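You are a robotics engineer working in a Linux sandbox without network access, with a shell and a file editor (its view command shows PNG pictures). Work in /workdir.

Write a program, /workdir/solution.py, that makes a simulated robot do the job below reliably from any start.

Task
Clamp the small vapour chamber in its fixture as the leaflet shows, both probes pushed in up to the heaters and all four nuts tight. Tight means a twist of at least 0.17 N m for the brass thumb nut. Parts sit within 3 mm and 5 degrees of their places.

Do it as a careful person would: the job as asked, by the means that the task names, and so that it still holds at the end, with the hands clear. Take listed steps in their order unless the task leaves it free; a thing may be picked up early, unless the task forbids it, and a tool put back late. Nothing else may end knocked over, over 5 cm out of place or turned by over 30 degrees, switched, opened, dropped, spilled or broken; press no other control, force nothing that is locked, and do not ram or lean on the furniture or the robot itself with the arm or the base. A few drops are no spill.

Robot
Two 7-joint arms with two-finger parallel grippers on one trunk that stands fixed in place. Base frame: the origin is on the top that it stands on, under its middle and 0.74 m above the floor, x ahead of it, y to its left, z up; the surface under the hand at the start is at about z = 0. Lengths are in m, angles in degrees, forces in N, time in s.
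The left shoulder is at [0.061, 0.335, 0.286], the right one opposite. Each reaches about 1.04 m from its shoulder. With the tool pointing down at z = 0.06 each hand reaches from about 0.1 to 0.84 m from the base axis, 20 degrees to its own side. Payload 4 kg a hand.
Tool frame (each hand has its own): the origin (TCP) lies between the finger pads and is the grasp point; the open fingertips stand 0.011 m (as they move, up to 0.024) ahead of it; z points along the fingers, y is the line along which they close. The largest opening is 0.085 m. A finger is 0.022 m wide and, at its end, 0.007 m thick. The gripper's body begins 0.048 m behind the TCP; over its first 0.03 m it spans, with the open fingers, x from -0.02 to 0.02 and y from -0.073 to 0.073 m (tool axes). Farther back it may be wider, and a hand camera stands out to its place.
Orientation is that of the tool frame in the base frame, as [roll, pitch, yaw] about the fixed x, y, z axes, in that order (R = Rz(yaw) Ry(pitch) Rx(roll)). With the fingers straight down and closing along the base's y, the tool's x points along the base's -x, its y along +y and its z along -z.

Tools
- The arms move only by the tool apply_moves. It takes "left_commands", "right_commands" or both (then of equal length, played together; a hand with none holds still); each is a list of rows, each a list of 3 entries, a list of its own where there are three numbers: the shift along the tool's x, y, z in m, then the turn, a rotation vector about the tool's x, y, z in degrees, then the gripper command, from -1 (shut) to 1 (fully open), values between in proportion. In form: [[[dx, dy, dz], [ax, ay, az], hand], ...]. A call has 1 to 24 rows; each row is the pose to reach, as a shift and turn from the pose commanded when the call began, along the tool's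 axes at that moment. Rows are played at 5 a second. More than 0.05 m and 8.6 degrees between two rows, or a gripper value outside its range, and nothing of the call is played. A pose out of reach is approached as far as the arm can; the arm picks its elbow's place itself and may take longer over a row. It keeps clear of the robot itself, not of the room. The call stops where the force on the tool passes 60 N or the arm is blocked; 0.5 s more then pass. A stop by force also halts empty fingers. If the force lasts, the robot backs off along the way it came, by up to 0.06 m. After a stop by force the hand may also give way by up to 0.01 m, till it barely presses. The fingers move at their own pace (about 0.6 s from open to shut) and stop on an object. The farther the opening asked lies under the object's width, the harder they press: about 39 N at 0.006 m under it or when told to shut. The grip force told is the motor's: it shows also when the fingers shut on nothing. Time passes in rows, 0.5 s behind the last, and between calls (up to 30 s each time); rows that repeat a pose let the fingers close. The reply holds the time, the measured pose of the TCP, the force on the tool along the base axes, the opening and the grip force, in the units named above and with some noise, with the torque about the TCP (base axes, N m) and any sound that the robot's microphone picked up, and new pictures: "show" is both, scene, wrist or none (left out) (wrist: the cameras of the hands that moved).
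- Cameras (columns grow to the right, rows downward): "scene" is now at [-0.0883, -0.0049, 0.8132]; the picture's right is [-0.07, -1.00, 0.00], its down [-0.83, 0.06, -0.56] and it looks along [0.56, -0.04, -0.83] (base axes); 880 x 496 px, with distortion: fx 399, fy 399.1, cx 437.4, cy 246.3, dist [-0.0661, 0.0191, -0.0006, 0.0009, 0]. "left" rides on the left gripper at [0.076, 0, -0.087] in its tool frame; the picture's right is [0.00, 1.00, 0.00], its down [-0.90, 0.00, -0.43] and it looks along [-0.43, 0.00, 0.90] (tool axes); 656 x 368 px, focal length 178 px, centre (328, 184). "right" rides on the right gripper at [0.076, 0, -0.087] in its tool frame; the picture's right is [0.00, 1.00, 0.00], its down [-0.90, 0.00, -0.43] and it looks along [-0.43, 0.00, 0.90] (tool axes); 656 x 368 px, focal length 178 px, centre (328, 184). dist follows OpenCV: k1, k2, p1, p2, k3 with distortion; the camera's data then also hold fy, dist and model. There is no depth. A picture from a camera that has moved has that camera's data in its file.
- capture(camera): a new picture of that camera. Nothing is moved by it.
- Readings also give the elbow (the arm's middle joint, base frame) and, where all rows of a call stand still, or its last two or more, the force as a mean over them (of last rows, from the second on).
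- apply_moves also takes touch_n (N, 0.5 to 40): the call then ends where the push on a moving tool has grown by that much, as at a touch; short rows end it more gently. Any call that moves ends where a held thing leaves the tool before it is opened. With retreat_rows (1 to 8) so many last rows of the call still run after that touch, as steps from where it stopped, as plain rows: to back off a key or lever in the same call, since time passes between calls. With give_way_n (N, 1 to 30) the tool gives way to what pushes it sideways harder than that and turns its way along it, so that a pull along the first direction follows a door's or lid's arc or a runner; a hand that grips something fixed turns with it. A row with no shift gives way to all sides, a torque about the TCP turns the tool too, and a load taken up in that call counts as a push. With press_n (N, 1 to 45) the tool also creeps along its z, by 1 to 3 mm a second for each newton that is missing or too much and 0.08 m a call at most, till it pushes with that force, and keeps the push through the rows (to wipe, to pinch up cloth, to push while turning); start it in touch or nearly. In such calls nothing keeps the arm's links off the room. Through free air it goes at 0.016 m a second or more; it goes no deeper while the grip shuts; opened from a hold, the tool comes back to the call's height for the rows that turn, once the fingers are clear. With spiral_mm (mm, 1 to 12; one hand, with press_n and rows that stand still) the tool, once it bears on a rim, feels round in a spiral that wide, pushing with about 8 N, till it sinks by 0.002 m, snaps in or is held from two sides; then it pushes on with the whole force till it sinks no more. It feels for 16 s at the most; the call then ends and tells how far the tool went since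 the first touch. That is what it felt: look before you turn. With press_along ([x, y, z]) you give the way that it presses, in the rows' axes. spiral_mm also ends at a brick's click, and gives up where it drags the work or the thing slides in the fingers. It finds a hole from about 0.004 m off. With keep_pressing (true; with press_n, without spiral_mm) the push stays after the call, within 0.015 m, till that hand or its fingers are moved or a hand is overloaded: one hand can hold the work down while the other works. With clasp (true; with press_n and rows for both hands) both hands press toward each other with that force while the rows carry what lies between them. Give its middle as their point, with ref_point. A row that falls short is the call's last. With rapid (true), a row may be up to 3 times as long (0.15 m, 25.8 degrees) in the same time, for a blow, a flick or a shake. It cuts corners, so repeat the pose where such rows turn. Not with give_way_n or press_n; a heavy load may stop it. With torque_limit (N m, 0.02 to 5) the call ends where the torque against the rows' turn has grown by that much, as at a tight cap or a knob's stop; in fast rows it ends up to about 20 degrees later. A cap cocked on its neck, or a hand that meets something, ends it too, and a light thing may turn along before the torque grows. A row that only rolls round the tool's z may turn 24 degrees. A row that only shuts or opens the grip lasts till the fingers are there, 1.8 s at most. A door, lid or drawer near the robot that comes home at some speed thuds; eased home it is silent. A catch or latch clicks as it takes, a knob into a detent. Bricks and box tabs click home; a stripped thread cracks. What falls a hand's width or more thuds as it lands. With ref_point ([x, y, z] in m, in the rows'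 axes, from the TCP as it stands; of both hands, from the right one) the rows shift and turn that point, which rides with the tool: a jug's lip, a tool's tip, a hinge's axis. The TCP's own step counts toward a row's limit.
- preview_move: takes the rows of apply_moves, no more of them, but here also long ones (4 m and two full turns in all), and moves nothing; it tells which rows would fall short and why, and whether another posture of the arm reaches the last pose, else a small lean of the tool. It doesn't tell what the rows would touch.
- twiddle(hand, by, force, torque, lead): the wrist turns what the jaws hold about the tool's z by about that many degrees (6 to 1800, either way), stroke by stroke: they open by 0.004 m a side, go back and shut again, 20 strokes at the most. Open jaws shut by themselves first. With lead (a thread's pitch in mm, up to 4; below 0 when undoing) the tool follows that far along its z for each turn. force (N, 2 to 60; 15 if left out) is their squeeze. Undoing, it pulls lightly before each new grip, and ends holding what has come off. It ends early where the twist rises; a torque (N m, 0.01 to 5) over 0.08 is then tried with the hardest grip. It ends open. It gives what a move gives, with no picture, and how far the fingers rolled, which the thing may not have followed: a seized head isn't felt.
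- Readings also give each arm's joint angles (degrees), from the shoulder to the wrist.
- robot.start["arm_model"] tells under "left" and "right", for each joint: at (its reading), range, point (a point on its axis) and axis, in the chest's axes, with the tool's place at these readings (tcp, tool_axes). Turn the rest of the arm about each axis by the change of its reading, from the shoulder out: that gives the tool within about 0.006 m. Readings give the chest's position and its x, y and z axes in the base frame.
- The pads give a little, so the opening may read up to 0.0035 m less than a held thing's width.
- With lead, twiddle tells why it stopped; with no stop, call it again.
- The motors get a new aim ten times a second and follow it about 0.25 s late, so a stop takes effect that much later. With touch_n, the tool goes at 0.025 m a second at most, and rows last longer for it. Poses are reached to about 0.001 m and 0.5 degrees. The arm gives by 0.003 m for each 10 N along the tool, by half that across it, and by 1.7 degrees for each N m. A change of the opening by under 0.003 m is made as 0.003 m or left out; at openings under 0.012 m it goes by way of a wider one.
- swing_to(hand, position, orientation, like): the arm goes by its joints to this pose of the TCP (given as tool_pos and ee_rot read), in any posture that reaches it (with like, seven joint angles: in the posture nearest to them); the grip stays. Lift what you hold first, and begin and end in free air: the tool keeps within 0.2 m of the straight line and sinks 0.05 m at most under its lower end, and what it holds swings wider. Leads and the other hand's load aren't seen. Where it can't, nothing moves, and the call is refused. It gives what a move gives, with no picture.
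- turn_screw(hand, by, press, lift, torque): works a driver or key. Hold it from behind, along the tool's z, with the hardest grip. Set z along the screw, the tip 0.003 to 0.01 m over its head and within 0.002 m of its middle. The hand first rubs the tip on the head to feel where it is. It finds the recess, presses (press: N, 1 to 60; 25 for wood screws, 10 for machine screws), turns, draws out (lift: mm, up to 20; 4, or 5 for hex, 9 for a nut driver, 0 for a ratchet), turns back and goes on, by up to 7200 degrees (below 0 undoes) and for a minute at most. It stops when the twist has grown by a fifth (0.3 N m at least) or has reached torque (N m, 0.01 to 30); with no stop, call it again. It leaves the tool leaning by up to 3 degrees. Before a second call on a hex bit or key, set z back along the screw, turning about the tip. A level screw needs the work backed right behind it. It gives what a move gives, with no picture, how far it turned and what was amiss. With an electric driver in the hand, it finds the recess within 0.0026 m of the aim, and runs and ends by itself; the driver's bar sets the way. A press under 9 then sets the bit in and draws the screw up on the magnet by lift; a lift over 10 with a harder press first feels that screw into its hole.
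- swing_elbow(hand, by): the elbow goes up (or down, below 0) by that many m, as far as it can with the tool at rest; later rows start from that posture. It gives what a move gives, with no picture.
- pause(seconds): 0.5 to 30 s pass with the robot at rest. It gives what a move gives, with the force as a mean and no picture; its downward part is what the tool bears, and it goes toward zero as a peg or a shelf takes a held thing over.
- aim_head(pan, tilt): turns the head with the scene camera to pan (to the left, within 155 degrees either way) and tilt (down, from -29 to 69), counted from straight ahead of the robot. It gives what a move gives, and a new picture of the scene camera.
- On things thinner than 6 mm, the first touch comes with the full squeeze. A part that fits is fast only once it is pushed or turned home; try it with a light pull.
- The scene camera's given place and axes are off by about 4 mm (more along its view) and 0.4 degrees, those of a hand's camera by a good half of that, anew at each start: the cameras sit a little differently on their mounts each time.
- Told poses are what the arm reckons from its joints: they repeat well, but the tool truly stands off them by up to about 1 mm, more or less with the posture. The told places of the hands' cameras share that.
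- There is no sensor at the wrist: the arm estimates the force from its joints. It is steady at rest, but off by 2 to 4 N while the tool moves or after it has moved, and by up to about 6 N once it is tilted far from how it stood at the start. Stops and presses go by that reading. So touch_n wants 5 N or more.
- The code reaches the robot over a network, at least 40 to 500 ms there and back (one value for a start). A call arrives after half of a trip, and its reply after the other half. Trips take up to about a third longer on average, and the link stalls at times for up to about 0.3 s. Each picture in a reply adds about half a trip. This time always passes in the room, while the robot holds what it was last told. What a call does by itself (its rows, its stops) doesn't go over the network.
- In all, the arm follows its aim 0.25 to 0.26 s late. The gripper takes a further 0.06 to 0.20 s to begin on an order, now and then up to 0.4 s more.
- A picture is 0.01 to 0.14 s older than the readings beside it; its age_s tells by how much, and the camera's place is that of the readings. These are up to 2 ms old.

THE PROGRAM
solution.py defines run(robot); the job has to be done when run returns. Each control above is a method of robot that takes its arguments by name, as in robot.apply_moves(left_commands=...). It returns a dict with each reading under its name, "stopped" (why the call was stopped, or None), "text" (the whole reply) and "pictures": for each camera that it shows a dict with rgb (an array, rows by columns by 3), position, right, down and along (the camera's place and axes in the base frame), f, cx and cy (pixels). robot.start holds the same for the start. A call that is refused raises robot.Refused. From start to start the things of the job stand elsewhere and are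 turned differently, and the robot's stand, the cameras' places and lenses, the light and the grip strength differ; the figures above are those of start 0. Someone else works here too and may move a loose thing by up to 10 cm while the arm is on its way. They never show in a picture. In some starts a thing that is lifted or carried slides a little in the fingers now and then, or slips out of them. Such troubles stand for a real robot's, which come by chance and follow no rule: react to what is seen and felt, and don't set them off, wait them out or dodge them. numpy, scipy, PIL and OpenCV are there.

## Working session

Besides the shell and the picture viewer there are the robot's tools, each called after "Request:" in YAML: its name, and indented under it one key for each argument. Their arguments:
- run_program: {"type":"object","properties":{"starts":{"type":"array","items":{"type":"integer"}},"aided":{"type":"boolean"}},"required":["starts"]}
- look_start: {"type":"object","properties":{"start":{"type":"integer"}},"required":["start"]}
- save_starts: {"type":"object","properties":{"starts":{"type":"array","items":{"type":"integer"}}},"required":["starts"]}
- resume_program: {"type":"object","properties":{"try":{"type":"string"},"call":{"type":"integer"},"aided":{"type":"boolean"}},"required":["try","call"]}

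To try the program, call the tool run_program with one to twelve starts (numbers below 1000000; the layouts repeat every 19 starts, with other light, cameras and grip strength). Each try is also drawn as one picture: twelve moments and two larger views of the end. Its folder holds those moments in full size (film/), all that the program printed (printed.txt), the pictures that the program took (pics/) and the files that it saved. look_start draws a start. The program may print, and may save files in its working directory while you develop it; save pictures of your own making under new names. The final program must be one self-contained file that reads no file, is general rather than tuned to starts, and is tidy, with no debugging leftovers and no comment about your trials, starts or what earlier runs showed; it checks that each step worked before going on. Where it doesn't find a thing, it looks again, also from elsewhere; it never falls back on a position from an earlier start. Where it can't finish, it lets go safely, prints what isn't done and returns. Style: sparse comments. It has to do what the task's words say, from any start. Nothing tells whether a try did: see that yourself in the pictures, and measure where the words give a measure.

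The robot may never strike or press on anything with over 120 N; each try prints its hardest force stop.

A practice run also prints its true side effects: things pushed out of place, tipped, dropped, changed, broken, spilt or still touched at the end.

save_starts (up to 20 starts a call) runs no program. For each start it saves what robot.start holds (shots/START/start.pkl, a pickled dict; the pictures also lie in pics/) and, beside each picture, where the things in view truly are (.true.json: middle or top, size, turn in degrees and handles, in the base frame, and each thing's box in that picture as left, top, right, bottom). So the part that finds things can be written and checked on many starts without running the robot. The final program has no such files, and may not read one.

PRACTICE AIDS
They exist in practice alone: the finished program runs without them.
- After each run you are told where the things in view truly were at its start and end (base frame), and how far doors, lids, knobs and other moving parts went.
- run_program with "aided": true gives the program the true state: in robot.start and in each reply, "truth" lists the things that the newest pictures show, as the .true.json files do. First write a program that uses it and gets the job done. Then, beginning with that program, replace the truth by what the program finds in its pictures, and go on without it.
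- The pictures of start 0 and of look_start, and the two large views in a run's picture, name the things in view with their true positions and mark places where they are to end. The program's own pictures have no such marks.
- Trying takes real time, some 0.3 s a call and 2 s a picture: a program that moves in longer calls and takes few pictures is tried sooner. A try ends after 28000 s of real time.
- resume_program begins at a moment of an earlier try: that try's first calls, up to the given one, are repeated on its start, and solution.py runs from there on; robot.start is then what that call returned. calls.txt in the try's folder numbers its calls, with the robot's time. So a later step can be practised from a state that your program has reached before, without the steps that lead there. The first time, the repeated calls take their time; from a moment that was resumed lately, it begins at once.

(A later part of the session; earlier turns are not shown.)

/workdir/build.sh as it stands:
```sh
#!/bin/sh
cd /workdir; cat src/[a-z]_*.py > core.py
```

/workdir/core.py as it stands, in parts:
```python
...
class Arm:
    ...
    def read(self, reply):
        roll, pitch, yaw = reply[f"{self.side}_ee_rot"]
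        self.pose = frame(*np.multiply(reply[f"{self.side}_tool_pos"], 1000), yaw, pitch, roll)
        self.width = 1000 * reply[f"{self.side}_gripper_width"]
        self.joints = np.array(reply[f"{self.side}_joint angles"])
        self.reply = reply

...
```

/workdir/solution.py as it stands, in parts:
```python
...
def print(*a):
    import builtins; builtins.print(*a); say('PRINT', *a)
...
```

```bash
cd /workdir && cat src/e_bench.py; sed -n 283,310p src/f_job.py
```

```text
# ---------------------------------------------------------------- the bench

class Step:
    """A part's seat in the fixture, how far it goes in from which side, and how much of that is thread."""

    def __init__(self, name, kind, seat, depth, way=Z, thread=0.0):
        self.name, self.kind, self.seat, self.depth, self.way, self.thread = name, kind, seat, depth, way, thread


STEPS = ([Step("cradle", "cradle", frame(0, 0, 21, 90), 35.5)]
         + [Step(f"heater {n}", "heater", frame(0, y, 29.5), 12) for n, y in enumerate(POCKETS, 1)]
         + [Step(f"probe {n}", "probe", frame(-74, y, 20.3), 16, -X) for n, y in enumerate(POCKETS, 1)]
         + [Step("chamber", "chamber", frame(0, 0, 43.25, -90), 6.5), Step("heat sink", "sink", frame(0, 0, 49, 90), 43)]
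         + [Step(f"sleeve {n}", "sleeve", frame(x, y, 66), 35) for n, (x, y) in enumerate(STUDS, 1)]
         + [Step(f"nut {n}", "nut", frame(x, y, 87.5), 9, thread=6.5) for n, (x, y) in enumerate(STUDS, 1)])
RIDING = frame(z=2.7, pitch=-10)
COVERS = {"heater": "chamber", "probe": None, "chamber": "sink", "sleeve": "nut"}


class Bench:
    """What is known of the bench: the fixture, the leaflet, the loose parts and the steps that are done."""

    def __init__(self, fixture, leaflet, columns):
        self.fixture, self.leaflet, self.columns = fixture, leaflet, columns
        self.loose, self.done, self.duds = [], [], []
        self.cells = apply(fixture, lattice(480, 10))
        self.bare = np.zeros(len(self.cells), bool)

    def open_steps(self, kind=None):
        return [step for step in STEPS if step not in self.done and kind in (None, step.kind)]

    def exposed(self):
        """The steps that a mishap could undo: their parts show, with nothing on top."""
        kinds = {step.kind for step in self.done}
        return [step for step in self.done[::-1] if step.kind in COVERS and COVERS[step.kind] not in kinds]

    def seat(self, step):
        return self.fixture @ step.seat

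    def way(self, step):
        return self.fixture[:3, :3] @ step.way

    def fitted(self, steps):
        return np.concatenate([NO_BOXES] + [self.seat(step) @ SHAPES[step.kind].boxes for step in steps])

    def room(self, without=None):
        parts = [p for kind in NEEDED for n, p in enumerate(self.candidates(kind))
                 if p is not without and (p.sure or p.score > 0.25 and n < len(self.open_steps(kind)))]
        return np.concatenate([self.fixture @ np.r_[PLATE.boxes, REST, BESIDE], self.fitted(self.done),
                               self.leaflet @ LEAFLET.boxes] + [p.boxes for p in parts])

    def on_fixture(self, spots, margin=0.0):
        x, y, _ = np.moveaxis(np.abs(apply(inv(self.fixture @ frame(-23)), spots)), -1, 0)
        return (x < 75 + margin) & (y < 90 + margin) | (x < 14) & (y < 116)

    def on_bench(self, spots):
        """Whether spots lie on the bench, before the leaflet and clear of the robot."""
        x, y, _ = np.moveaxis(apply(inv(self.leaflet), spots), -1, 0)
        behind = (x > 210) | (x > 20) & (abs(y) < 205)
        x, y, _ = np.moveaxis(apply(inv(self.fixture), spots), -1, 0)
        apart = norm(spots[..., None, :2] - self.columns, axis=-1).min(-1)
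        return ~behind & (x > -440) & (abs(y) < BENCH_EDGE - 15) & (apart > 62)

    def open_mat(self, spot):
        return self.on_bench(spot) and not self.on_fixture(spot)

    def ground(self, spots):
        """How high the things reach that a part at these spots may lie on."""
        return np.select([self.on_fixture(spots, 20), self.on_bench(spots)], [STUD_TOP, 20], -np.inf)

    def note(self, view):
        """Brings the list of loose parts up to date with a picture, and tells which of them it shows."""
        known = view.cover(np.r_[view.screens, self.fixture @ PLATE.boxes[:2], self.fixture @ REST[:1]]) > 0
        view = view.behind(self.fixture @ PLATE.boxes[:1], self.fitted(self.done), self.leaflet @ LEAFLET.boxes[:1])
        self.bare |= view.sees(self.cells) & view.has("mat", self.cells)
        found = [seen_again(p, view) for p in self.loose
                 if view.sees(p.spot[None])[0] and view.pixel(p.spot) < CLOSE and not self.on_fixture(p.spot, 15)]
        for kind in NEEDED:
            for spot, yaw in proposals(view, kind, known & (COLOUR[kind] in ("pale", "black"))) if self.open_steps(kind) else ():
                if self.open_mat(spot) and view.pixel(spot) < 3.5 and view.sees(spot[None] * (1, 1, 2))[0]:
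                    found.append(recognise(kind, spot, yaw, view))
        found = sifted(p for p in found if p.studied or p.kind == "chamber" or gap(p.boxes[:1], self.fixture @ REST) > -1)
        self.loose = [old for old in self.loose if not old.gone(view)
                      and not any(old.overlaps(new) and new.merit + 0.1 > old.merit for new in found)]
        self.loose += [new for new in found if not any(new.overlaps(old) for old in self.loose)]
        return found

    def add(self, part):
        self.forget(part)
        self.loose.append(part)

    def forget(self, part):
        self.loose = [p for p in self.loose if not p.overlaps(part) or p.kind != part.kind and p.sure]

    def doubts(self, part):
        """How often such a part was seen in that place before, to no avail."""
        return sum(kind == part.kind and norm(spot - part.spot) < 30 for kind, spot in self.duds)

    def trust(self, part):
        return part.merit - 0.3 * self.doubts(part)

    def candidates(self, kind):
        """The loose parts of a kind, the surest first."""
        return sorted((p for p in self.loose if p.kind == kind), key=lambda p: -self.trust(p))

    def strays(self):
        """The parts that lie astray on the fixture, the topmost first."""
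        parts = [p for p in self.loose if p.studied and self.on_fixture(p.spot, 15) and self.trust(p) > 0]
        return sorted(parts, key=lambda p: -p.spot[2])

    def standing_out(self, part, step):
        """How far a part that has entered a seat still stands out of it; None if it has not entered.

        Deep in its seat a part cannot lie askew, so there more is put down to the pictures.
        """
        seat, way = self.seat(step), self.way(step)
        offset = part.spot - seat[:3, 3]
        out = offset @ way
        turn = norm(turn_between(nearest_twin(part.kind, part.pose, seat), seat))
        askew = max(turn / (7 if SYMMETRY[part.kind] else 12), norm(offset - out * way) / 2.5, -out / 3)
        deep = out < step.depth - 20
        return out if part.kind == step.kind and out < step.depth + 1 and askew < 1 + deep else None

    def entry(self, part, step):
        """The pose of a part that has entered a seat, or None. Only a probe can lie aslant in it."""
        seat, out = self.seat(step), self.standing_out(part, step)
        if out is not None:
            return moved(seat, out * self.way(step))
        aside = apply(inv(seat) @ part.pose, PROBE_TIP * X)[1]
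        return part.pose if part.kind == step.kind and self.pins_cradle(part) and abs(aside) < 10 else None

    def pins_cradle(self, part):
        """Whether a part is a probe with its needle inside the cradle, which would come along if it were lifted."""
        x, y, z = apply(inv(self.fixture) @ part.pose, PROBE_TIP * X)
        return part.kind == "probe" and STEPS[0] in self.done and abs(x) < 21 and abs(y) < 30 and 13 < z < 27

    def gain(self, part, shift, free):
        """The worth of a shift that leaves a part so much room. A probe in the cradle belongs in line, a far part nearer."""
        if self.pins_cradle(part):
            return -2 * min(norm(apply(self.seat(step), 3 * X) - part.spot - shift) for step in self.open_steps(part.kind))
        inward = self.fixture[:3, 3] - part.spot
        return min(free, 20) - 0.05 * norm(shift) + (norm(inward) > 300) * shift @ inward / norm(inward)

    def study(self, kind, spot, views):
        """The part of this kind that the views show near a spot, apart from the things that are known."""
        parts = [p for other in NEEDED for p in self.candidates(other)[:len(self.open_steps(other)) - (other == kind)]
                 if p.sure and (other != kind or p.on_mat and norm(p.spot - spot) > 15)]
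        things = [(p.boxes, p.kind) for p in parts] + [(self.fitted([step]), step.kind) for step in self.done]
        things = [(boxes, "shiny" if other in (*SHINY, kind) else COLOUR[other]) for boxes, other in things]
        things += [(self.fixture @ PLATE.boxes[:2], "pale"), (self.fixture @ np.r_[PLATE.screens, REST], "shiny"),
                   (self.leaflet @ LEAFLET.boxes[:1], "shiny"), (TRUNK, "shiny")]
        boxes, looks = np.concatenate([boxes for boxes, _ in things]), [look for boxes, look in things for _ in boxes]
        blots = [blot(kind, view, boxes, looks) for view in views]
        screens = self.fitted(self.done), self.fixture @ np.r_[PLATE.boxes[:1], PLATE.screens], self.leaflet @ LEAFLET.boxes[:1]
        views = [view.behind(*screens) for view in views]
        seats = [moved(self.seat(step), out * self.way(step)) @ (RIDING if self.rides(step, views) else np.eye(4))
                 for step in self.open_steps(kind) for out in np.arange(0, step.depth, 2.5)]
        return study(kind, spot, views, blots, seats * int(self.on_fixture(spot, 60)),
                     np.r_[boxes, self.fixture[None] @ box((-900, 900), (-900, 900), (-50, 0))], self.ground)

    def rides(self, step, views):
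        """Whether the needle of a probe shows on top of the cradle, where it should run inside."""
        strip = apply(self.seat(step), lattice(1, 0.25, 3 * X, 2.5 * Y) + (53.5, 0, 10.5))
        bare = [(view.has("red", strip) | view.has("copper", strip)).mean() for view in views if view.sees(strip).all()]
        return step.kind == "probe" and max(bare, default=1) < 0.8

    def sits(self, step, views):
        """Whether pictures show the part in its seat; None if they cannot tell."""
        seat, shape = self.seat(step), SHAPES[step.kind]
        later = self.fitted(s for s in self.done if STEPS.index(s) > STEPS.index(step))
        views = [view.behind(later, *(part.boxes for part in self.strays())) for view in views]
        views = [view for view in views if view.sees(upper_face(step.kind, seat)).mean() > 0.6]
        if not views:
            return None
        poses = [fit(shape, moved(seat, out * self.way(step)), views, (1.5, 1.5, 1.5 * (len(views) > 1), 0, 0, 1.5), 2)
                 for out in ((0, 3, 6, 9) if step.kind == "probe" and len(views) > 1 else (0,))]
        pose = max(poses, key=lambda p: sum(support(shape, p, view) for view in views))
        out = (pose - seat)[:3, 3] @ self.way(step)
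        edges = max(support(shape, pose, view) for view in views)
        colour = np.mean([coloured(step.kind, pose, view) for view in views])
        cradle = np.mean([view.has("red", upper_face(step.kind, pose)).mean() for view in views]) > 0.7
        return bool(edges > {"heater": 0.12, "sleeve": 0.45}.get(step.kind, 0.3) and colour > 0.55 and norm((pose - seat)[:3, 3]) < 3.8
                    and not (step.kind == "heater" and cradle or step.kind == "probe" and out > 2.6 or self.rides(step, views)))

    def free_spots(self, part):
        """Spots of mat where there may be room for a part, those on its way to the fixture first."""
        room, size = self.room(part), part.shape.half[:2].min() + 28
        spots = [apply(self.fixture, s) for s in lattice(360, 30) - 23 * X if -200 < s[0] < 100]
        for spot in sorted(spots, key=lambda s: norm(s - part.spot) + 1.3 * norm(s - self.fixture[:3, 3])):
            if self.open_mat(spot) and gap(frame(*spot)[None] @ box((-size, size), (-size, size), (0, 30)), room) > 5:
                yield spot

    def has_room(self, part, place):
        """Whether a part in that place would lie apart from other things, on what has been seen to be bare mat."""
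        under = norm((self.cells - place[:3, 3])[:, :2], axis=1) < norm(part.shape.half[:2]) + 15
        return self.bare[under].mean() > 0.9 and gap(place @ part.shape.boxes, self.room(part)) > 18
                    if cost < bound - 2:
                        put, place = self.best_place(arm, part, pick, grasp, places)
                        if cost + put < bound:
                            best, bound = Plan(cost + put, arm, part, grasp, pick, place), cost + put
            if best:
                return best
        return None

    def best_place(self, arm, part, pick, grasp, places):
        room, roll, found = self.room(arm, part), arm.roll(pick @ grasp.offset), []
        for n, place in enumerate(places):
            found += [(cost + n / 8 + abs(arm.roll(twin @ grasp.offset) - roll) / 100, twin)
                      for cost, twin in options(arm, part.kind, place, grasp, grasp.opening, room)]
            if len(found) > 6:
                break
        return min(found, key=lambda f: f[0], default=(np.inf, None))

    def hover(self, plan):
        """Where the tool pauses before the part goes into its place."""
        before = self.bench.way(plan.step) * (plan.step.depth + 10) if plan.step else LIFT * Z
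        return moved(plan.place @ inv(plan.held), before)

    # ------------------------------------------------------------ handling

    def approach(self, step):
        """Brings a hand over the next part to be moved, till a close look agrees with the plan."""
        bench, last = self.bench, None
        for _ in range(10):
```

```bash
cd /workdir && sh build.sh && cp core.py solution.py && python -c "
import ast,re
s=open('solution.py').read()
t=ast.parse(s)
names=[n.name for n in ast.walk(t) if isinstance(n,(ast.FunctionDef,ast.ClassDef))]+[x.id for n in t.body if isinstance(n,ast.Assign) for tt in n.targets for x in ast.walk(tt) if isinstance(x,ast.Name)]
for n in set(names):
    if len(re.findall(r'\b'+re.escape(n)+r'\b',s))<2: print('unused',n)
print([l for l in s.splitlines() if 'open(' in l or 'truth' in l or 'imwrite' in l or 'print(' in l])
print(max(len(l) for l in s.splitlines()))
"; grep -n '#' solution.py | grep -v -- '-----' ; md5sum solution.py
```

```text
['            print(f"The {step.name} is not found in its seat.")', '                    print(f"Trying otherwise: {trouble}.")', '            print(f"Trying again: {trouble}.")', '                print(f"Trying again: {trouble}.")', '        print("The stack is built and clamped.")', '        print(f"Not finished, since {trouble}. Not done: {\', \'.join(step.name for step in steps)}.")']
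142
197:# Each part has its origin in the middle of its body, x along it and z up.
198:# A heater is a copper cube on a white base, a nut a knurled head on a hub.
222:# The rolls at which a part can rest on a level surface.
264:# The fixture has its origin on the bench amid the studs, x toward its back.
278:# The chamber's rest is bolted down to the left of the fixture.
284:# The bench ends this far to either side of the fixture, and other things may stand next to it and behind it.
288:# The leaflet has its origin in the middle of its foot, x toward its back.
760:# What known things look like; a shiny one may show any colour.
787:        # Its side takes on the green of the mat, on the grey plate only its brightness tells, and wide sheens are not it.
1169:# How a part is held to be fitted: the hand's yaw on it, where the fingertips go, and the width between them.
f0df8cda158c60b5f9777f849d2ba7f6  solution.py
```

Request:
run_program:
  starts: [724,725,726,727,728,729,730,731,732,733,734,735]

```text
start 724: the program ran to its end; ended at 1617 s after 584 calls; force stops 0; side effects: none; picture: runs/050_start724/film.png
truly, at the start (base frame, m): heater cradle middle [0.241, 0.247, 0.009], turned 53.0 degrees; copper heater middle [0.26, 0.403, 0.012], turned 146.0 degrees; thermocouple probe middle [0.33, -0.477, 0.008], turned -168.0 degrees; copper heater middle [0.391, 0.32, 0.012], turned 98.0 degrees; thermocouple probe middle [0.422, -0.263, 0.008], turned -156.0 degrees; small vapour chamber middle [0.431, 0.208, 0.002], turned -83.0 degrees; flanged heat sink middle [0.567, 0.413, 0.016], turned -71.0 degrees; spacer sleeve middle [0.258, -0.276, 0.013], turned 167.0 degrees; spacer sleeve middle [0.179, -0.325, 0.013], turned 114.0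 degrees; spacer sleeve middle [0.226, -0.186, 0.013], turned -122.0 degrees; spacer sleeve middle [0.254, -0.328, 0.013], turned -73.0 degrees; brass thumb nut middle [0.45, -0.041, 0.009], turned -136.0 degrees; brass thumb nut middle [0.467, -0.172, 0.009], turned -126.0 degrees; brass thumb nut middle [0.229, -0.06, 0.009], turned -28.0 degrees; brass thumb nut middle [0.312, -0.26, 0.009], turned 155.0 degrees; test stack leaflet middle [0.601, 0.04, 0.133], turned -89.0 degrees
truly, at the end (base frame, m): heater cradle middle [0.37, 0.01, 0.021], turned 90.0 degrees; thermocouple probe middle [0.321, -0.01, 0.02], turned -90.0 degrees; thermocouple probe middle [0.321, 0.03, 0.02], turned -89.0 degrees; flanged heat sink middle [0.37, 0.009, 0.061], turned -90.0 degrees; spacer sleeve middle [0.398, -0.052, 0.066], turned -178.0 degrees; spacer sleeve middle [0.343, -0.052, 0.066], turned 144.0 degrees; spacer sleeve middle [0.342, 0.072, 0.066], turned -92.0 degrees; spacer sleeve middle [0.398, 0.072, 0.066], turned 3.0 degrees; brass thumb nut middle [0.342, 0.072, 0.088], turned -158.0 degrees; brass thumb nut middle [0.398, -0.052, 0.088], turned -117.0 degrees; brass thumb nut middle [0.398, 0.072, 0.088], turned -47.0 degrees; brass thumb nut middle [0.342, -0.052, 0.088], turned -169.0 degrees
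Trying again: the nut 1 does not get tight.
The stack is built and clamped.

start 725: the program ran to its end; ended at 3291 s after 665 calls; force stops 0; side effects: none; picture: runs/050_start725/film.png
truly, at the start (base frame, m): heater cradle middle [0.186, 0.18, 0.009], turned -50.0 degrees; copper heater middle [0.122, -0.022, 0.012], turned 2.0 degrees; thermocouple probe middle [0.453, -0.544, 0.008], turned 60.0 degrees; copper heater middle [0.379, -0.027, 0.012], turned -151.0 degrees; thermocouple probe middle [0.152, -0.185, 0.008], turned 145.0 degrees; small vapour chamber middle [0.245, 0.062, 0.002], turned -106.0 degrees; flanged heat sink middle [0.489, 0.205, 0.016], turned -109.0 degrees; spacer sleeve middle [0.413, 0.025, 0.013], turned -52.0 degrees; spacer sleeve middle [0.419, -0.092, 0.013], turned -89.0 degrees; spacer sleeve middle [0.411, -0.344, 0.013], turned 152.0 degrees; spacer sleeve middle [0.305, -0.382, 0.013], turned 22.0 degrees; brass thumb nut middle [0.186, -0.266, 0.009], turned 117.0 degrees; brass thumb nut middle [0.276, -0.291, 0.009], turned 169.0 degrees; brass thumb nut middle [0.227, -0.426, 0.009], turned -40.0 degrees; brass thumb nut middle [0.262, -0.352, 0.009], turned -74.0 degrees; test stack leaflet middle [0.564, -0.131, 0.133], turned -89.0 degrees
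truly, at the end (base frame, m): heater cradle middle [0.321, -0.14, 0.021], turned -90.0 degrees; thermocouple probe middle [0.271, -0.121, 0.02], turned -89.0 degrees; thermocouple probe middle [0.271, -0.16, 0.02], turned -91.0 degrees; flanged heat sink middle [0.32, -0.141, 0.061], turned -90.0 degrees; spacer sleeve middle [0.348, -0.078, 0.066], turned -53.0 degrees; spacer sleeve middle [0.292, -0.078, 0.066], turned -116.0 degrees; spacer sleeve middle [0.348, -0.202, 0.066], turned -178.0 degrees; spacer sleeve middle [0.292, -0.202, 0.066], turned 111.0 degrees; brass thumb nut middle [0.348, -0.078, 0.088], turned 114.0 degrees; brass thumb nut middle [0.292, -0.078, 0.088], turned 173.0 degrees; brass thumb nut middle [0.292, -0.202, 0.088], turned -10.0 degrees; brass thumb nut middle [0.348, -0.202, 0.088], turned -70.0 degrees
The stack is built and clamped.

start 726: the program ran to its end; ended at 2233 s after 657 calls; force stops 0; side effects: none; picture: runs/050_start726/film.png
truly, at the start (base frame, m): heater cradle middle [0.238, 0.166, 0.009], turned 37.0 degrees; copper heater middle [0.477, 0.159, 0.012], turned 47.0 degrees; thermocouple probe middle [0.219, -0.154, 0.008], turned 140.0 degrees; copper heater middle [0.341, 0.469, 0.012], turned 96.0 degrees; thermocouple probe middle [0.203, -0.297, 0.008], turned 22.0 degrees; small vapour chamber middle [0.382, 0.215, 0.014], turned -97.0 degrees; flanged heat sink middle [0.556, 0.328, 0.016], turned 11.0 degrees; spacer sleeve middle [0.45, -0.194, 0.013], turned 88.0 degrees; spacer sleeve middle [0.45, -0.234, 0.013], turned 2.0 degrees; spacer sleeve middle [0.223, -0.027, 0.013], turned -63.0 degrees; spacer sleeve middle [0.416, -0.45, 0.013], turned -101.0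 degrees; brass thumb nut middle [0.478, -0.075, 0.009], turned 35.0 degrees; brass thumb nut middle [0.368, -0.338, 0.009], turned 159.0 degrees; brass thumb nut middle [0.391, -0.187, 0.009], turned -57.0 degrees; brass thumb nut middle [0.33, -0.243, 0.009], turned 58.0 degrees; test stack leaflet middle [0.612, -0.005, 0.133], turned -91.0 degrees
truly, at the end (base frame, m): heater cradle middle [0.37, 0.01, 0.021], turned 90.0 degrees; thermocouple probe middle [0.321, 0.03, 0.02], turned -90.0 degrees; thermocouple probe middle [0.321, -0.01, 0.02], turned -90.0 degrees; flanged heat sink middle [0.37, 0.009, 0.061], turned -90.0 degrees; spacer sleeve middle [0.398, -0.052, 0.066], turned 106.0 degrees; spacer sleeve middle [0.398, 0.072, 0.066], turned 30.0 degrees; spacer sleeve middle [0.342, 0.072, 0.066], turned -4.0 degrees; spacer sleeve middle [0.342, -0.052, 0.066], turned -12.0 degrees; brass thumb nut middle [0.342, 0.072, 0.088], turned -14.0 degrees; brass thumb nut middle [0.342, -0.052, 0.088], turned -177.0 degrees; brass thumb nut middle [0.398, -0.052, 0.088], turned -54.0 degrees; brass thumb nut middle [0.398, 0.072, 0.088], turned 71.0 degrees
Trying again: the part has slipped out of the fingers.
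Trying again: the nut 3 does not get tight.
The stack is built and clamped.

start 727: the program ran to its end; ended at 2007 s after 597 calls; force stops 0; side effects: none; picture: runs/050_start727/film.png
truly, at the start (base frame, m): heater cradle middle [0.13, -0.027, 0.009], turned -60.0 degrees; copper heater middle [0.418, 0.216, 0.012], turned -102.0 degrees; thermocouple probe middle [0.199, 0.116, 0.008], turned 89.0 degrees; copper heater middle [0.086, 0.091, 0.012], turned 107.0 degrees; thermocouple probe middle [0.422, -0.053, 0.008], turned -26.0 degrees; small vapour chamber middle [0.419, 0.107, 0.002], turned -91.0 degrees; flanged heat sink middle [0.248, 0.339, 0.016], turned -135.0 degrees; spacer sleeve middle [0.351, -0.264, 0.013], turned -99.0 degrees; spacer sleeve middle [0.168, -0.375, 0.013], turned -10.0 degrees; spacer sleeve middle [0.319, -0.37, 0.013], turned -52.0 degrees; spacer sleeve middle [0.44, -0.423, 0.013], turned 117.0 degrees; brass thumb nut middle [0.152, -0.297, 0.009], turned 88.0 degrees; brass thumb nut middle [0.493, -0.434, 0.009], turned -121.0 degrees; brass thumb nut middle [0.179, -0.197, 0.009], turned 0.0 degrees; brass thumb nut middle [0.229, -0.358, 0.009], turned -4.0 degrees; test stack leaflet middle [0.568, -0.054, 0.133], turned -88.0 degrees
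truly, at the end (base frame, m): heater cradle middle [0.32, -0.09, 0.021], turned -90.0 degrees; thermocouple probe middle [0.271, -0.109, 0.02], turned -90.0 degrees; thermocouple probe middle [0.271, -0.07, 0.02], turned -90.0 degrees; flanged heat sink middle [0.32, -0.089, 0.061], turned -90.0 degrees; spacer sleeve middle [0.292, -0.029, 0.066], turned -56.0 degrees; spacer sleeve middle [0.348, -0.028, 0.066], turned 35.0 degrees; spacer sleeve middle [0.348, -0.151, 0.066], turned -8.0 degrees; spacer sleeve middle [0.292, -0.152, 0.066], turned -167.0 degrees; brass thumb nut middle [0.348, -0.028, 0.088], turned 107.0 degrees; brass thumb nut middle [0.292, -0.152, 0.088], turned -88.0 degrees; brass thumb nut middle [0.292, -0.028, 0.088], turned -14.0 degrees; brass thumb nut middle [0.348, -0.152, 0.088], turned 2.0 degrees
The stack is built and clamped.

start 728: the program ran to its end; ended at 1640 s after 544 calls; force stops 0; side effects: none; picture: runs/050_start728/film.png
truly, at the start (base frame, m): heater cradle middle [0.202, 0.136, 0.009], turned -125.0 degrees; copper heater middle [0.272, 0.401, 0.012], turned 112.0 degrees; thermocouple probe middle [0.317, -0.159, 0.008], turned 170.0 degrees; copper heater middle [0.308, 0.255, 0.012], turned -153.0 degrees; thermocouple probe middle [0.4, -0.153, 0.008], turned 15.0 degrees; small vapour chamber middle [0.451, 0.174, 0.002], turned -90.0 degrees; flanged heat sink middle [0.428, 0.361, 0.016], turned -16.0 degrees; spacer sleeve middle [0.303, -0.299, 0.013], turned -100.0 degrees; spacer sleeve middle [0.328, 0.154, 0.013], turned 135.0 degrees; spacer sleeve middle [0.213, -0.179, 0.013], turned 161.0 degrees; spacer sleeve middle [0.436, 0.013, 0.013], turned 40.0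 degrees; brass thumb nut middle [0.361, -0.366, 0.009], turned 100.0 degrees; brass thumb nut middle [0.456, 0.071, 0.009], turned -77.0 degrees; brass thumb nut middle [0.496, -0.318, 0.009], turned -21.0 degrees; brass thumb nut middle [0.206, -0.127, 0.009], turned -5.0 degrees; test stack leaflet middle [0.61, 0.022, 0.133], turned -92.0 degrees
truly, at the end (base frame, m): heater cradle middle [0.37, 0.01, 0.021], turned -90.0 degrees; thermocouple probe middle [0.321, 0.03, 0.02], turned -90.0 degrees; thermocouple probe middle [0.321, -0.01, 0.02], turned -90.0 degrees; flanged heat sink middle [0.37, 0.009, 0.061], turned -90.0 degrees; spacer sleeve middle [0.343, -0.052, 0.066], turned -84.0 degrees; spacer sleeve middle [0.342, 0.072, 0.066], turned 135.0 degrees; spacer sleeve middle [0.398, 0.072, 0.066], turned 158.0 degrees; spacer sleeve middle [0.399, -0.052, 0.066], turned -6.0 degrees; brass thumb nut middle [0.342, -0.052, 0.088], turned 129.0 degrees; brass thumb nut middle [0.342, 0.072, 0.088], turned -150.0 degrees; brass thumb nut middle [0.398, 0.072, 0.088], turned 8.0 degrees; brass thumb nut middle [0.398, -0.052, 0.088], turned 5.0 degrees
The stack is built and clamped.

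start 729: the program ran to its end; ended at 1962 s after 612 calls; force stops 0; side effects: none; picture: runs/050_start729/film.png
truly, at the start (base frame, m): heater cradle middle [0.108, -0.031, 0.009], turned -18.0 degrees; copper heater middle [0.321, 0.311, 0.012], turned -11.0 degrees; thermocouple probe middle [0.399, -0.212, 0.008], turned -178.0 degrees; copper heater middle [0.199, 0.156, 0.012], turned -77.0 degrees; thermocouple probe middle [0.366, -0.402, 0.008], turned -109.0 degrees; small vapour chamber middle [0.411, 0.098, 0.002], turned -70.0 degrees; flanged heat sink middle [0.405, 0.279, 0.016], turned -92.0 degrees; spacer sleeve middle [0.223, -0.45, 0.013], turned 81.0 degrees; spacer sleeve middle [0.379, -0.459, 0.013], turned -78.0 degrees; spacer sleeve middle [0.148, -0.224, 0.013], turned 107.0 degrees; spacer sleeve middle [0.334, -0.502, 0.013], turned -20.0 degrees; brass thumb nut middle [0.544, -0.417, 0.009], turned 123.0 degrees; brass thumb nut middle [0.419, -0.084, 0.009], turned -11.0 degrees; brass thumb nut middle [0.186, -0.169, 0.009], turned 158.0 degrees; brass thumb nut middle [0.362, -0.302, 0.009], turned -92.0 degrees; test stack leaflet middle [0.569, -0.114, 0.133], turned -90.0 degrees
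truly, at the end (base frame, m): heater cradle middle [0.321, -0.09, 0.021], turned -90.0 degrees; thermocouple probe middle [0.271, -0.07, 0.02], turned -90.0 degrees; thermocouple probe middle [0.271, -0.11, 0.02], turned -90.0 degrees; flanged heat sink middle [0.32, -0.091, 0.061], turned -90.0 degrees; spacer sleeve middle [0.292, -0.152, 0.066], turned -159.0 degrees; spacer sleeve middle [0.348, -0.151, 0.066], turned -20.0 degrees; spacer sleeve middle [0.292, -0.028, 0.066], turned -161.0 degrees; spacer sleeve middle [0.348, -0.028, 0.066], turned 56.0 degrees; brass thumb nut middle [0.292, -0.152, 0.088], turned 152.0 degrees; brass thumb nut middle [0.292, -0.028, 0.088], turned -8.0 degrees; brass thumb nut middle [0.348, -0.028, 0.088], turned 148.0 degrees; brass thumb nut middle [0.348, -0.152, 0.088], turned -86.0 degrees
Trying again: the part has slipped out of the fingers.
The stack is built and clamped.

start 730: the program ran to its end; ended at 1666 s after 596 calls; force stops 0; side effects: none; picture: runs/050_start730/film.png
truly, at the start (base frame, m): heater cradle middle [0.193, 0.173, 0.009], turned -132.0 degrees; copper heater middle [0.292, 0.167, 0.012], turned 96.0 degrees; thermocouple probe middle [0.308, -0.168, 0.008], turned 66.0 degrees; copper heater middle [0.308, 0.291, 0.012], turned -113.0 degrees; thermocouple probe middle [0.086, -0.063, 0.008], turned 37.0 degrees; small vapour chamber middle [0.442, 0.186, 0.002], turned -72.0 degrees; flanged heat sink middle [0.485, 0.364, 0.016], turned 170.0 degrees; spacer sleeve middle [0.1, -0.233, 0.013], turned 9.0 degrees; spacer sleeve middle [0.101, -0.14, 0.013], turned 98.0 degrees; spacer sleeve middle [0.152, -0.074, 0.013], turned -96.0 degrees;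 spacer sleeve middle [0.453, -0.023, 0.013], turned 93.0 degrees; brass thumb nut middle [0.495, -0.283, 0.009], turned -52.0 degrees; brass thumb nut middle [0.296, -0.249, 0.009], turned 89.0 degrees; brass thumb nut middle [0.392, -0.257, 0.009], turned -112.0 degrees; brass thumb nut middle [0.473, -0.167, 0.009], turned 37.0 degrees; test stack leaflet middle [0.621, 0.027, 0.133], turned -89.0 degrees
truly, at the end (base frame, m): heater cradle middle [0.37, 0.01, 0.021], turned -90.0 degrees; thermocouple probe middle [0.321, -0.009, 0.02], turned -90.0 degrees; thermocouple probe middle [0.321, 0.03, 0.02], turned -90.0 degrees; flanged heat sink middle [0.369, 0.009, 0.061], turned 90.0 degrees; spacer sleeve middle [0.342, -0.052, 0.066], turned 53.0 degrees; spacer sleeve middle [0.398, 0.072, 0.066], turned 158.0 degrees; spacer sleeve middle [0.398, -0.052, 0.066], turned -67.0 degrees; spacer sleeve middle [0.342, 0.072, 0.066], turned 49.0 degrees; brass thumb nut middle [0.342, -0.052, 0.088], turned -31.0 degrees; brass thumb nut middle [0.398, 0.072, 0.088], turned 98.0 degrees; brass thumb nut middle [0.398, -0.052, 0.088], turned -89.0 degrees; brass thumb nut middle [0.342, 0.072, 0.088], turned 54.0 degrees
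Trying again: the fingers closed to 3 mm on the probe.
The stack is built and clamped.

start 731: the program ran to its end; ended at 2064 s after 824 calls; force stops 0; side effects: none; picture: runs/050_start731/film.png
truly, at the start (base frame, m): heater cradle middle [0.9, 0.09, 0.009], turned 70.0 degrees; copper heater middle [0.724, -0.187, 0.012], turned -160.0 degrees; thermocouple probe middle [0.338, 0.128, 0.008], turned 18.0 degrees; copper heater middle [0.676, 0.107, 0.012], turned 100.0 degrees; thermocouple probe middle [0.058, -0.125, 0.008], turned 85.0 degrees; small vapour chamber middle [0.683, -0.005, 0.002], turned 150.0 degrees; flanged heat sink middle [0.833, -0.114, 0.016], turned 65.0 degrees; spacer sleeve middle [0.562, -0.16, 0.013], turned -123.0 degrees; spacer sleeve middle [0.171, -0.053, 0.013], turned -153.0 degrees; spacer sleeve middle [0.256, -0.067, 0.013], turned -178.0 degrees; spacer sleeve middle [0.128, -0.062, 0.013], turned 114.0 degrees; brass thumb nut middle [0.228, -0.116, 0.009], turned -96.0 degrees; brass thumb nut middle [0.43, 0.166, 0.009], turned -68.0 degrees; brass thumb nut middle [0.372, -0.068, 0.009], turned 101.0 degrees; brass thumb nut middle [0.391, 0.034, 0.009], turned -78.0 degrees; test stack leaflet middle [0.474, -0.304, 0.133], turned 177.0 degrees
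truly, at the end (base frame, m): thermocouple probe middle [0.531, -0.021, 0.02], turned 180.0 degrees; thermocouple probe middle [0.49, -0.021, 0.02], turned -180.0 degrees; flanged heat sink middle [0.51, -0.069, 0.061], turned 0.0 degrees; spacer sleeve middle [0.572, -0.042, 0.066], turned -32.0 degrees; spacer sleeve middle [0.572, -0.098, 0.066], turned 176.0 degrees; spacer sleeve middle [0.448, -0.097, 0.066], turned 137.0 degrees; spacer sleeve middle [0.448, -0.042, 0.066], turned 69.0 degrees; brass thumb nut middle [0.448, -0.042, 0.088], turned 178.0 degrees; brass thumb nut middle [0.572, -0.098, 0.088], turned -117.0 degrees; brass thumb nut middle [0.572, -0.042, 0.088], turned 65.0 degrees; brass thumb nut middle [0.448, -0.098, 0.088], turned -92.0 degrees; wiring chart middle [0.51, -0.561, 0.133], turned 0.0 degrees; test stack leaflet middle [0.474, -0.304, 0.133], turned 177.0 degrees
Trying again: the nut 1 does not get tight.
The stack is built and clamped.

start 732: the program ran to its end; ended at 2169 s after 769 calls; force stops 0; side effects: none; picture: runs/050_start732/film.png
truly, at the start (base frame, m): heater cradle middle [0.28, 0.326, 0.009], turned 166.0 degrees; copper heater middle [0.289, 0.162, 0.012], turned 28.0 degrees; thermocouple probe middle [0.42, 0.066, 0.008], turned 88.0 degrees; copper heater middle [0.138, 0.219, 0.012], turned -59.0 degrees; thermocouple probe middle [0.176, 0.05, 0.008], turned 168.0 degrees; small vapour chamber middle [0.354, 0.184, 0.011], turned -81.0 degrees; flanged heat sink middle [0.43, 0.341, 0.016], turned 11.0 degrees; spacer sleeve middle [0.465, -0.028, 0.013], turned -130.0 degrees; spacer sleeve middle [0.249, -0.358, 0.013], turned 69.0 degrees; spacer sleeve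 middle [0.445, -0.334, 0.013], turned -114.0 degrees; spacer sleeve middle [0.316, -0.218, 0.013], turned -177.0 degrees; brass thumb nut middle [0.479, -0.12, 0.009], turned 35.0 degrees; brass thumb nut middle [0.237, -0.126, 0.009], turned -69.0 degrees; brass thumb nut middle [0.401, -0.175, 0.009], turned 157.0 degrees; brass thumb nut middle [0.328, -0.27, 0.009], turned -117.0 degrees; test stack leaflet middle [0.611, -0.003, 0.133], turned -90.0 degrees
truly, at the end (base frame, m): heater cradle middle [0.371, -0.04, 0.021], turned 90.0 degrees; thermocouple probe middle [0.321, -0.059, 0.02], turned -90.0 degrees; thermocouple probe middle [0.321, -0.02, 0.02], turned -90.0 degrees; flanged heat sink middle [0.37, -0.04, 0.061], turned -90.0 degrees; spacer sleeve middle [0.341, 0.023, 0.066], turned -158.0 degrees; spacer sleeve middle [0.343, -0.102, 0.066], turned 158.0 degrees; spacer sleeve middle [0.398, 0.022, 0.066], turned -68.0 degrees; spacer sleeve middle [0.398, -0.101, 0.066], turned -178.0 degrees; brass thumb nut middle [0.398, 0.022, 0.088], turned 77.0 degrees; brass thumb nut middle [0.342, 0.022, 0.088], turned -91.0 degrees; brass thumb nut middle [0.398, -0.102, 0.088], turned 123.0 degrees; brass thumb nut middle [0.342, -0.102, 0.088], turned -103.0 degrees
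Trying again: the part has slipped out of the fingers.
Trying again: the part has slipped out of the fingers.
Trying again: the fingers closed to 36 mm on the chamber.
Trying again: the fingers closed to 36 mm on the chamber.
Trying again: the nut 3 does not get tight.
Trying again: the nut 3 does not get tight.
The stack is built and clamped.

start 733: the program ran to its end; ended at 1928 s after 614 calls; force stops 0; side effects: none; picture: runs/050_start733/film.png
truly, at the start (base frame, m): heater cradle middle [0.247, 0.201, 0.009], turned -150.0 degrees; copper heater middle [0.088, 0.077, 0.012], turned 49.0 degrees; thermocouple probe middle [0.162, 0.079, 0.008], turned 112.0 degrees; copper heater middle [0.347, 0.402, 0.012], turned 48.0 degrees; thermocouple probe middle [0.212, -0.106, 0.008], turned 115.0 degrees; small vapour chamber middle [0.359, 0.218, 0.012], turned -91.0 degrees; flanged heat sink middle [0.565, 0.358, 0.016], turned -36.0 degrees; spacer sleeve middle [0.331, -0.256, 0.013], turned 64.0 degrees; spacer sleeve middle [0.369, -0.338, 0.013], turned 150.0 degrees; spacer sleeve middle [0.46, -0.457, 0.013], turned 66.0 degrees; spacer sleeve middle [0.294, -0.286, 0.013], turned -128.0 degrees; brass thumb nut middle [0.339, -0.177, 0.009], turned -92.0 degrees; brass thumb nut middle [0.244, -0.202, 0.009], turned 180.0 degrees; brass thumb nut middle [0.168, -0.004, 0.009], turned -63.0 degrees; brass thumb nut middle [0.241, -0.263, 0.009], turned 117.0 degrees; test stack leaflet middle [0.544, -0.019, 0.133], turned -94.0 degrees
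truly, at the end (base frame, m): heater cradle middle [0.37, 0.01, 0.021], turned -90.0 degrees; thermocouple probe middle [0.321, 0.03, 0.02], turned -91.0 degrees; thermocouple probe middle [0.321, -0.009, 0.02], turned -90.0 degrees; flanged heat sink middle [0.37, 0.009, 0.061], turned -90.0 degrees; spacer sleeve middle [0.342, 0.072, 0.066], turned 110.0 degrees; spacer sleeve middle [0.398, 0.072, 0.066], turned -162.0 degrees; spacer sleeve middle [0.342, -0.052, 0.066], turned 124.0 degrees; spacer sleeve middle [0.398, -0.051, 0.066], turned -38.0 degrees; brass thumb nut middle [0.398, -0.052, 0.088], turned -89.0 degrees; brass thumb nut middle [0.398, 0.072, 0.088], turned -171.0 degrees; brass thumb nut middle [0.342, 0.072, 0.088], turned -93.0 degrees; brass thumb nut middle [0.342, -0.052, 0.088], turned 116.0 degrees
The stack is built and clamped.

start 734: the program ran to its end; ended at 1652 s after 696 calls; force stops 0; side effects: none; picture: runs/050_start734/film.png
truly, at the start (base frame, m): heater cradle middle [0.714, 0.251, 0.009], turned -123.0 degrees; copper heater middle [0.646, 0.076, 0.012], turned -121.0 degrees; thermocouple probe middle [0.284, 0.092, 0.008], turned -178.0 degrees; copper heater middle [0.574, -0.173, 0.012], turned 67.0 degrees; thermocouple probe middle [0.113, -0.056, 0.008], turned -155.0 degrees; small vapour chamber middle [0.63, -0.02, 0.002], turned -178.0 degrees; flanged heat sink middle [0.788, -0.151, 0.016], turned -170.0 degrees; spacer sleeve middle [0.098, 0.017, 0.013], turned 50.0 degrees; spacer sleeve middle [0.071, -0.145, 0.013], turned -146.0 degrees; spacer sleeve middle [0.236, -0.04, 0.013], turned 158.0 degrees; spacer sleeve middle [0.232, 0.077, 0.013], turned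 40.0 degrees; brass thumb nut middle [0.399, 0.092, 0.009], turned -121.0 degrees; brass thumb nut middle [0.293, 0.209, 0.009], turned -1.0 degrees; brass thumb nut middle [0.169, -0.059, 0.009], turned -13.0 degrees; brass thumb nut middle [0.169, -0.169, 0.009], turned -86.0 degrees; test stack leaflet middle [0.415, -0.32, 0.133], turned -179.0 degrees
truly, at the end (base frame, m): heater cradle middle [0.41, -0.07, 0.021], turned -180.0 degrees; thermocouple probe middle [0.43, -0.021, 0.02], turned -180.0 degrees; thermocouple probe middle [0.391, -0.021, 0.02], turned 180.0 degrees; flanged heat sink middle [0.411, -0.07, 0.061], turned 180.0 degrees; spacer sleeve middle [0.472, -0.098, 0.066], turned 5.0 degrees; spacer sleeve middle [0.348, -0.041, 0.066], turned 155.0 degrees; spacer sleeve middle [0.472, -0.042, 0.066], turned 128.0 degrees; spacer sleeve middle [0.347, -0.098, 0.066], turned 11.0 degrees; brass thumb nut middle [0.472, -0.042, 0.088], turned -153.0 degrees; brass thumb nut middle [0.348, -0.042, 0.088], turned -47.0 degrees; brass thumb nut middle [0.348, -0.098, 0.088], turned -59.0 degrees; brass thumb nut middle [0.472, -0.098, 0.088], turned -72.0 degrees; wiring chart middle [0.41, -0.561, 0.133], turned 0.0 degrees; test stack leaflet middle [0.415, -0.32, 0.133], turned -179.0 degrees
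Trying again: the part has slipped out of the fingers.
The stack is built and clamped.

start 735: the program ran to its end; ended at 1875 s after 877 calls; force stops 0; side effects: none; picture: runs/050_start735/film.png
truly, at the start (base frame, m): heater cradle middle [0.326, -0.081, 0.009], turned -150.0 degrees; copper heater middle [0.115, 0.161, 0.012], turned 18.0 degrees; thermocouple probe middle [0.632, 0.057, 0.008], turned 10.0 degrees; copper heater middle [0.379, 0.151, 0.012], turned 89.0 degrees; thermocouple probe middle [0.693, -0.094, 0.008], turned 134.0 degrees; small vapour chamber middle [0.265, 0.05, 0.01], turned 5.0 degrees; flanged heat sink middle [0.175, -0.175, 0.016], turned -122.0 degrees; spacer sleeve middle [0.799, 0.137, 0.013], turned 61.0 degrees; spacer sleeve middle [0.655, -0.021, 0.013], turned -80.0 degrees; spacer sleeve middle [0.534, 0.163, 0.013], turned -95.0 degrees; spacer sleeve middle [0.451, -0.186, 0.013], turned -116.0 degrees; brass thumb nut middle [0.459, 0.174, 0.009], turned 109.0 degrees; brass thumb nut middle [0.799, 0.003, 0.009], turned 68.0 degrees; brass thumb nut middle [0.822, 0.286, 0.009], turned 10.0 degrees; brass thumb nut middle [0.857, -0.125, 0.009], turned -34.0 degrees; test stack leaflet middle [0.433, 0.319, 0.133], turned 0.0 degrees
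truly, at the end (base frame, m): heater cradle middle [0.49, 0.07, 0.021], turned 180.0 degrees; thermocouple probe middle [0.47, 0.021, 0.02], turned 0.0 degrees; thermocouple probe middle [0.511, 0.021, 0.02], turned 0.0 degrees; flanged heat sink middle [0.49, 0.069, 0.061], turned 0.0 degrees; spacer sleeve middle [0.552, 0.042, 0.066], turned 71.0 degrees; spacer sleeve middle [0.552, 0.097, 0.066], turned -79.0 degrees; spacer sleeve middle [0.428, 0.041, 0.066], turned -141.0 degrees; spacer sleeve middle [0.428, 0.097, 0.066], turned -86.0 degrees; brass thumb nut middle [0.428, 0.042, 0.088], turned 77.0 degrees; brass thumb nut middle [0.552, 0.098, 0.088], turned 54.0 degrees; brass thumb nut middle [0.428, 0.098, 0.088], turned -110.0 degrees; brass thumb nut middle [0.552, 0.042, 0.088], turned -34.0 degrees; wiring chart middle [0.49, 0.561, 0.133], turned 180.0 degrees; test stack leaflet middle [0.433, 0.319, 0.133], turned 0.0 degrees
Trying again: the fingers closed to 0 mm on the probe.
The stack is built and clamped.
```

```bash
cd /workdir; ls runs/050_start724 | head; head -c 1500 runs/050_start724/calls.txt; echo; grep -n twiddle runs/050_start724/calls.txt | cut -c1-250
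```

```text
calls.txt
film
film.png
pics
printed.txt
solution.py
1 1.0 s apply_moves
2 2.0 s apply_moves
3 2.2 s preview_move
4 6.8 s apply_moves
5 8.0 s apply_moves
6 8.1 s preview_move
7 9.0 s apply_moves
8 9.4 s preview_move
9 14.1 s apply_moves
10 16.9 s apply_moves
11 17.0 s preview_move
12 17.8 s apply_moves
13 17.9 s capture
14 21.5 s preview_move
15 25.7 s apply_moves
16 25.9 s capture
17 26.3 s preview_move
18 29.9 s apply_moves
19 30.1 s capture
20 30.5 s preview_move
21 33.9 s apply_moves
22 34.0 s capture
23 38.9 s preview_move
24 43.6 s apply_moves
25 45.9 s apply_moves
26 46.2 s preview_move
27 50.7 s apply_moves
28 50.8 s capture
29 51.3 s preview_move
30 54.9 s apply_moves
31 55.0 s capture
32 55.5 s preview_move
33 58.7 s apply_moves
34 58.8 s capture
35 63.6 s preview_move
36 67.4 s apply_moves
37 67.5 s capture
38 71.8 s preview_move
39 71.9 s preview_move
40 72.9 s apply_moves
41 75.7 s apply_moves
42 76.9 s apply_moves
43 77.0 s capture
44 78.3 s apply_moves
45 83.0 s apply_moves
46 84.0 s apply_moves
47 84.1 s capture
48 85.2 s apply_moves
49 88.1 s apply_moves
50 89.3 s apply_moves
51 90.9 s apply_moves
52 92.3 s apply_moves
53 92.5 s capture
54 93.1 s preview_move
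55 97.7 s apply_moves
56 98.9 s apply_moves
57 99.1 s preview_move
58 103.9 s apply_moves
59 104.9 s apply_moves
60 105.9 s apply_moves
61 106.0 s capture
62 108.6 s preview_move
63 108.7 s preview_move
64 109.9 s apply_moves
65 112.7 s apply_moves
66 114.1 s apply_moves
67 114.2 s capture
68 115.5 s apply_moves
69 120.1 s apply_moves
70 122.0 s apply_move
327:327 546.6 s twiddle
329:329 607.3 s twiddle
331:331 660.0 s twiddle
355:355 754.5 s twiddle
358:358 827.9 s twiddle
360:360 877.5 s twiddle
383:383 969.6 s twiddle
385:385 1032.7 s twiddle
387:387 1084.0 s twiddle
410:410 1173.0 s twiddle
412:412 1234.7 s twiddle
414:414 1287.7 s twiddle
428:428 1356.6 s twiddle
449:449 1393.6 s twiddle
462:462 1418.0 s twiddle
476:476 1442.2 s twiddle
489:489 1465.9 s twiddle
502:502 1489.2 s twiddle
515:515 1513.1 s twiddle
528:528 1536.8 s twiddle
543:543 1562.2 s twiddle
```

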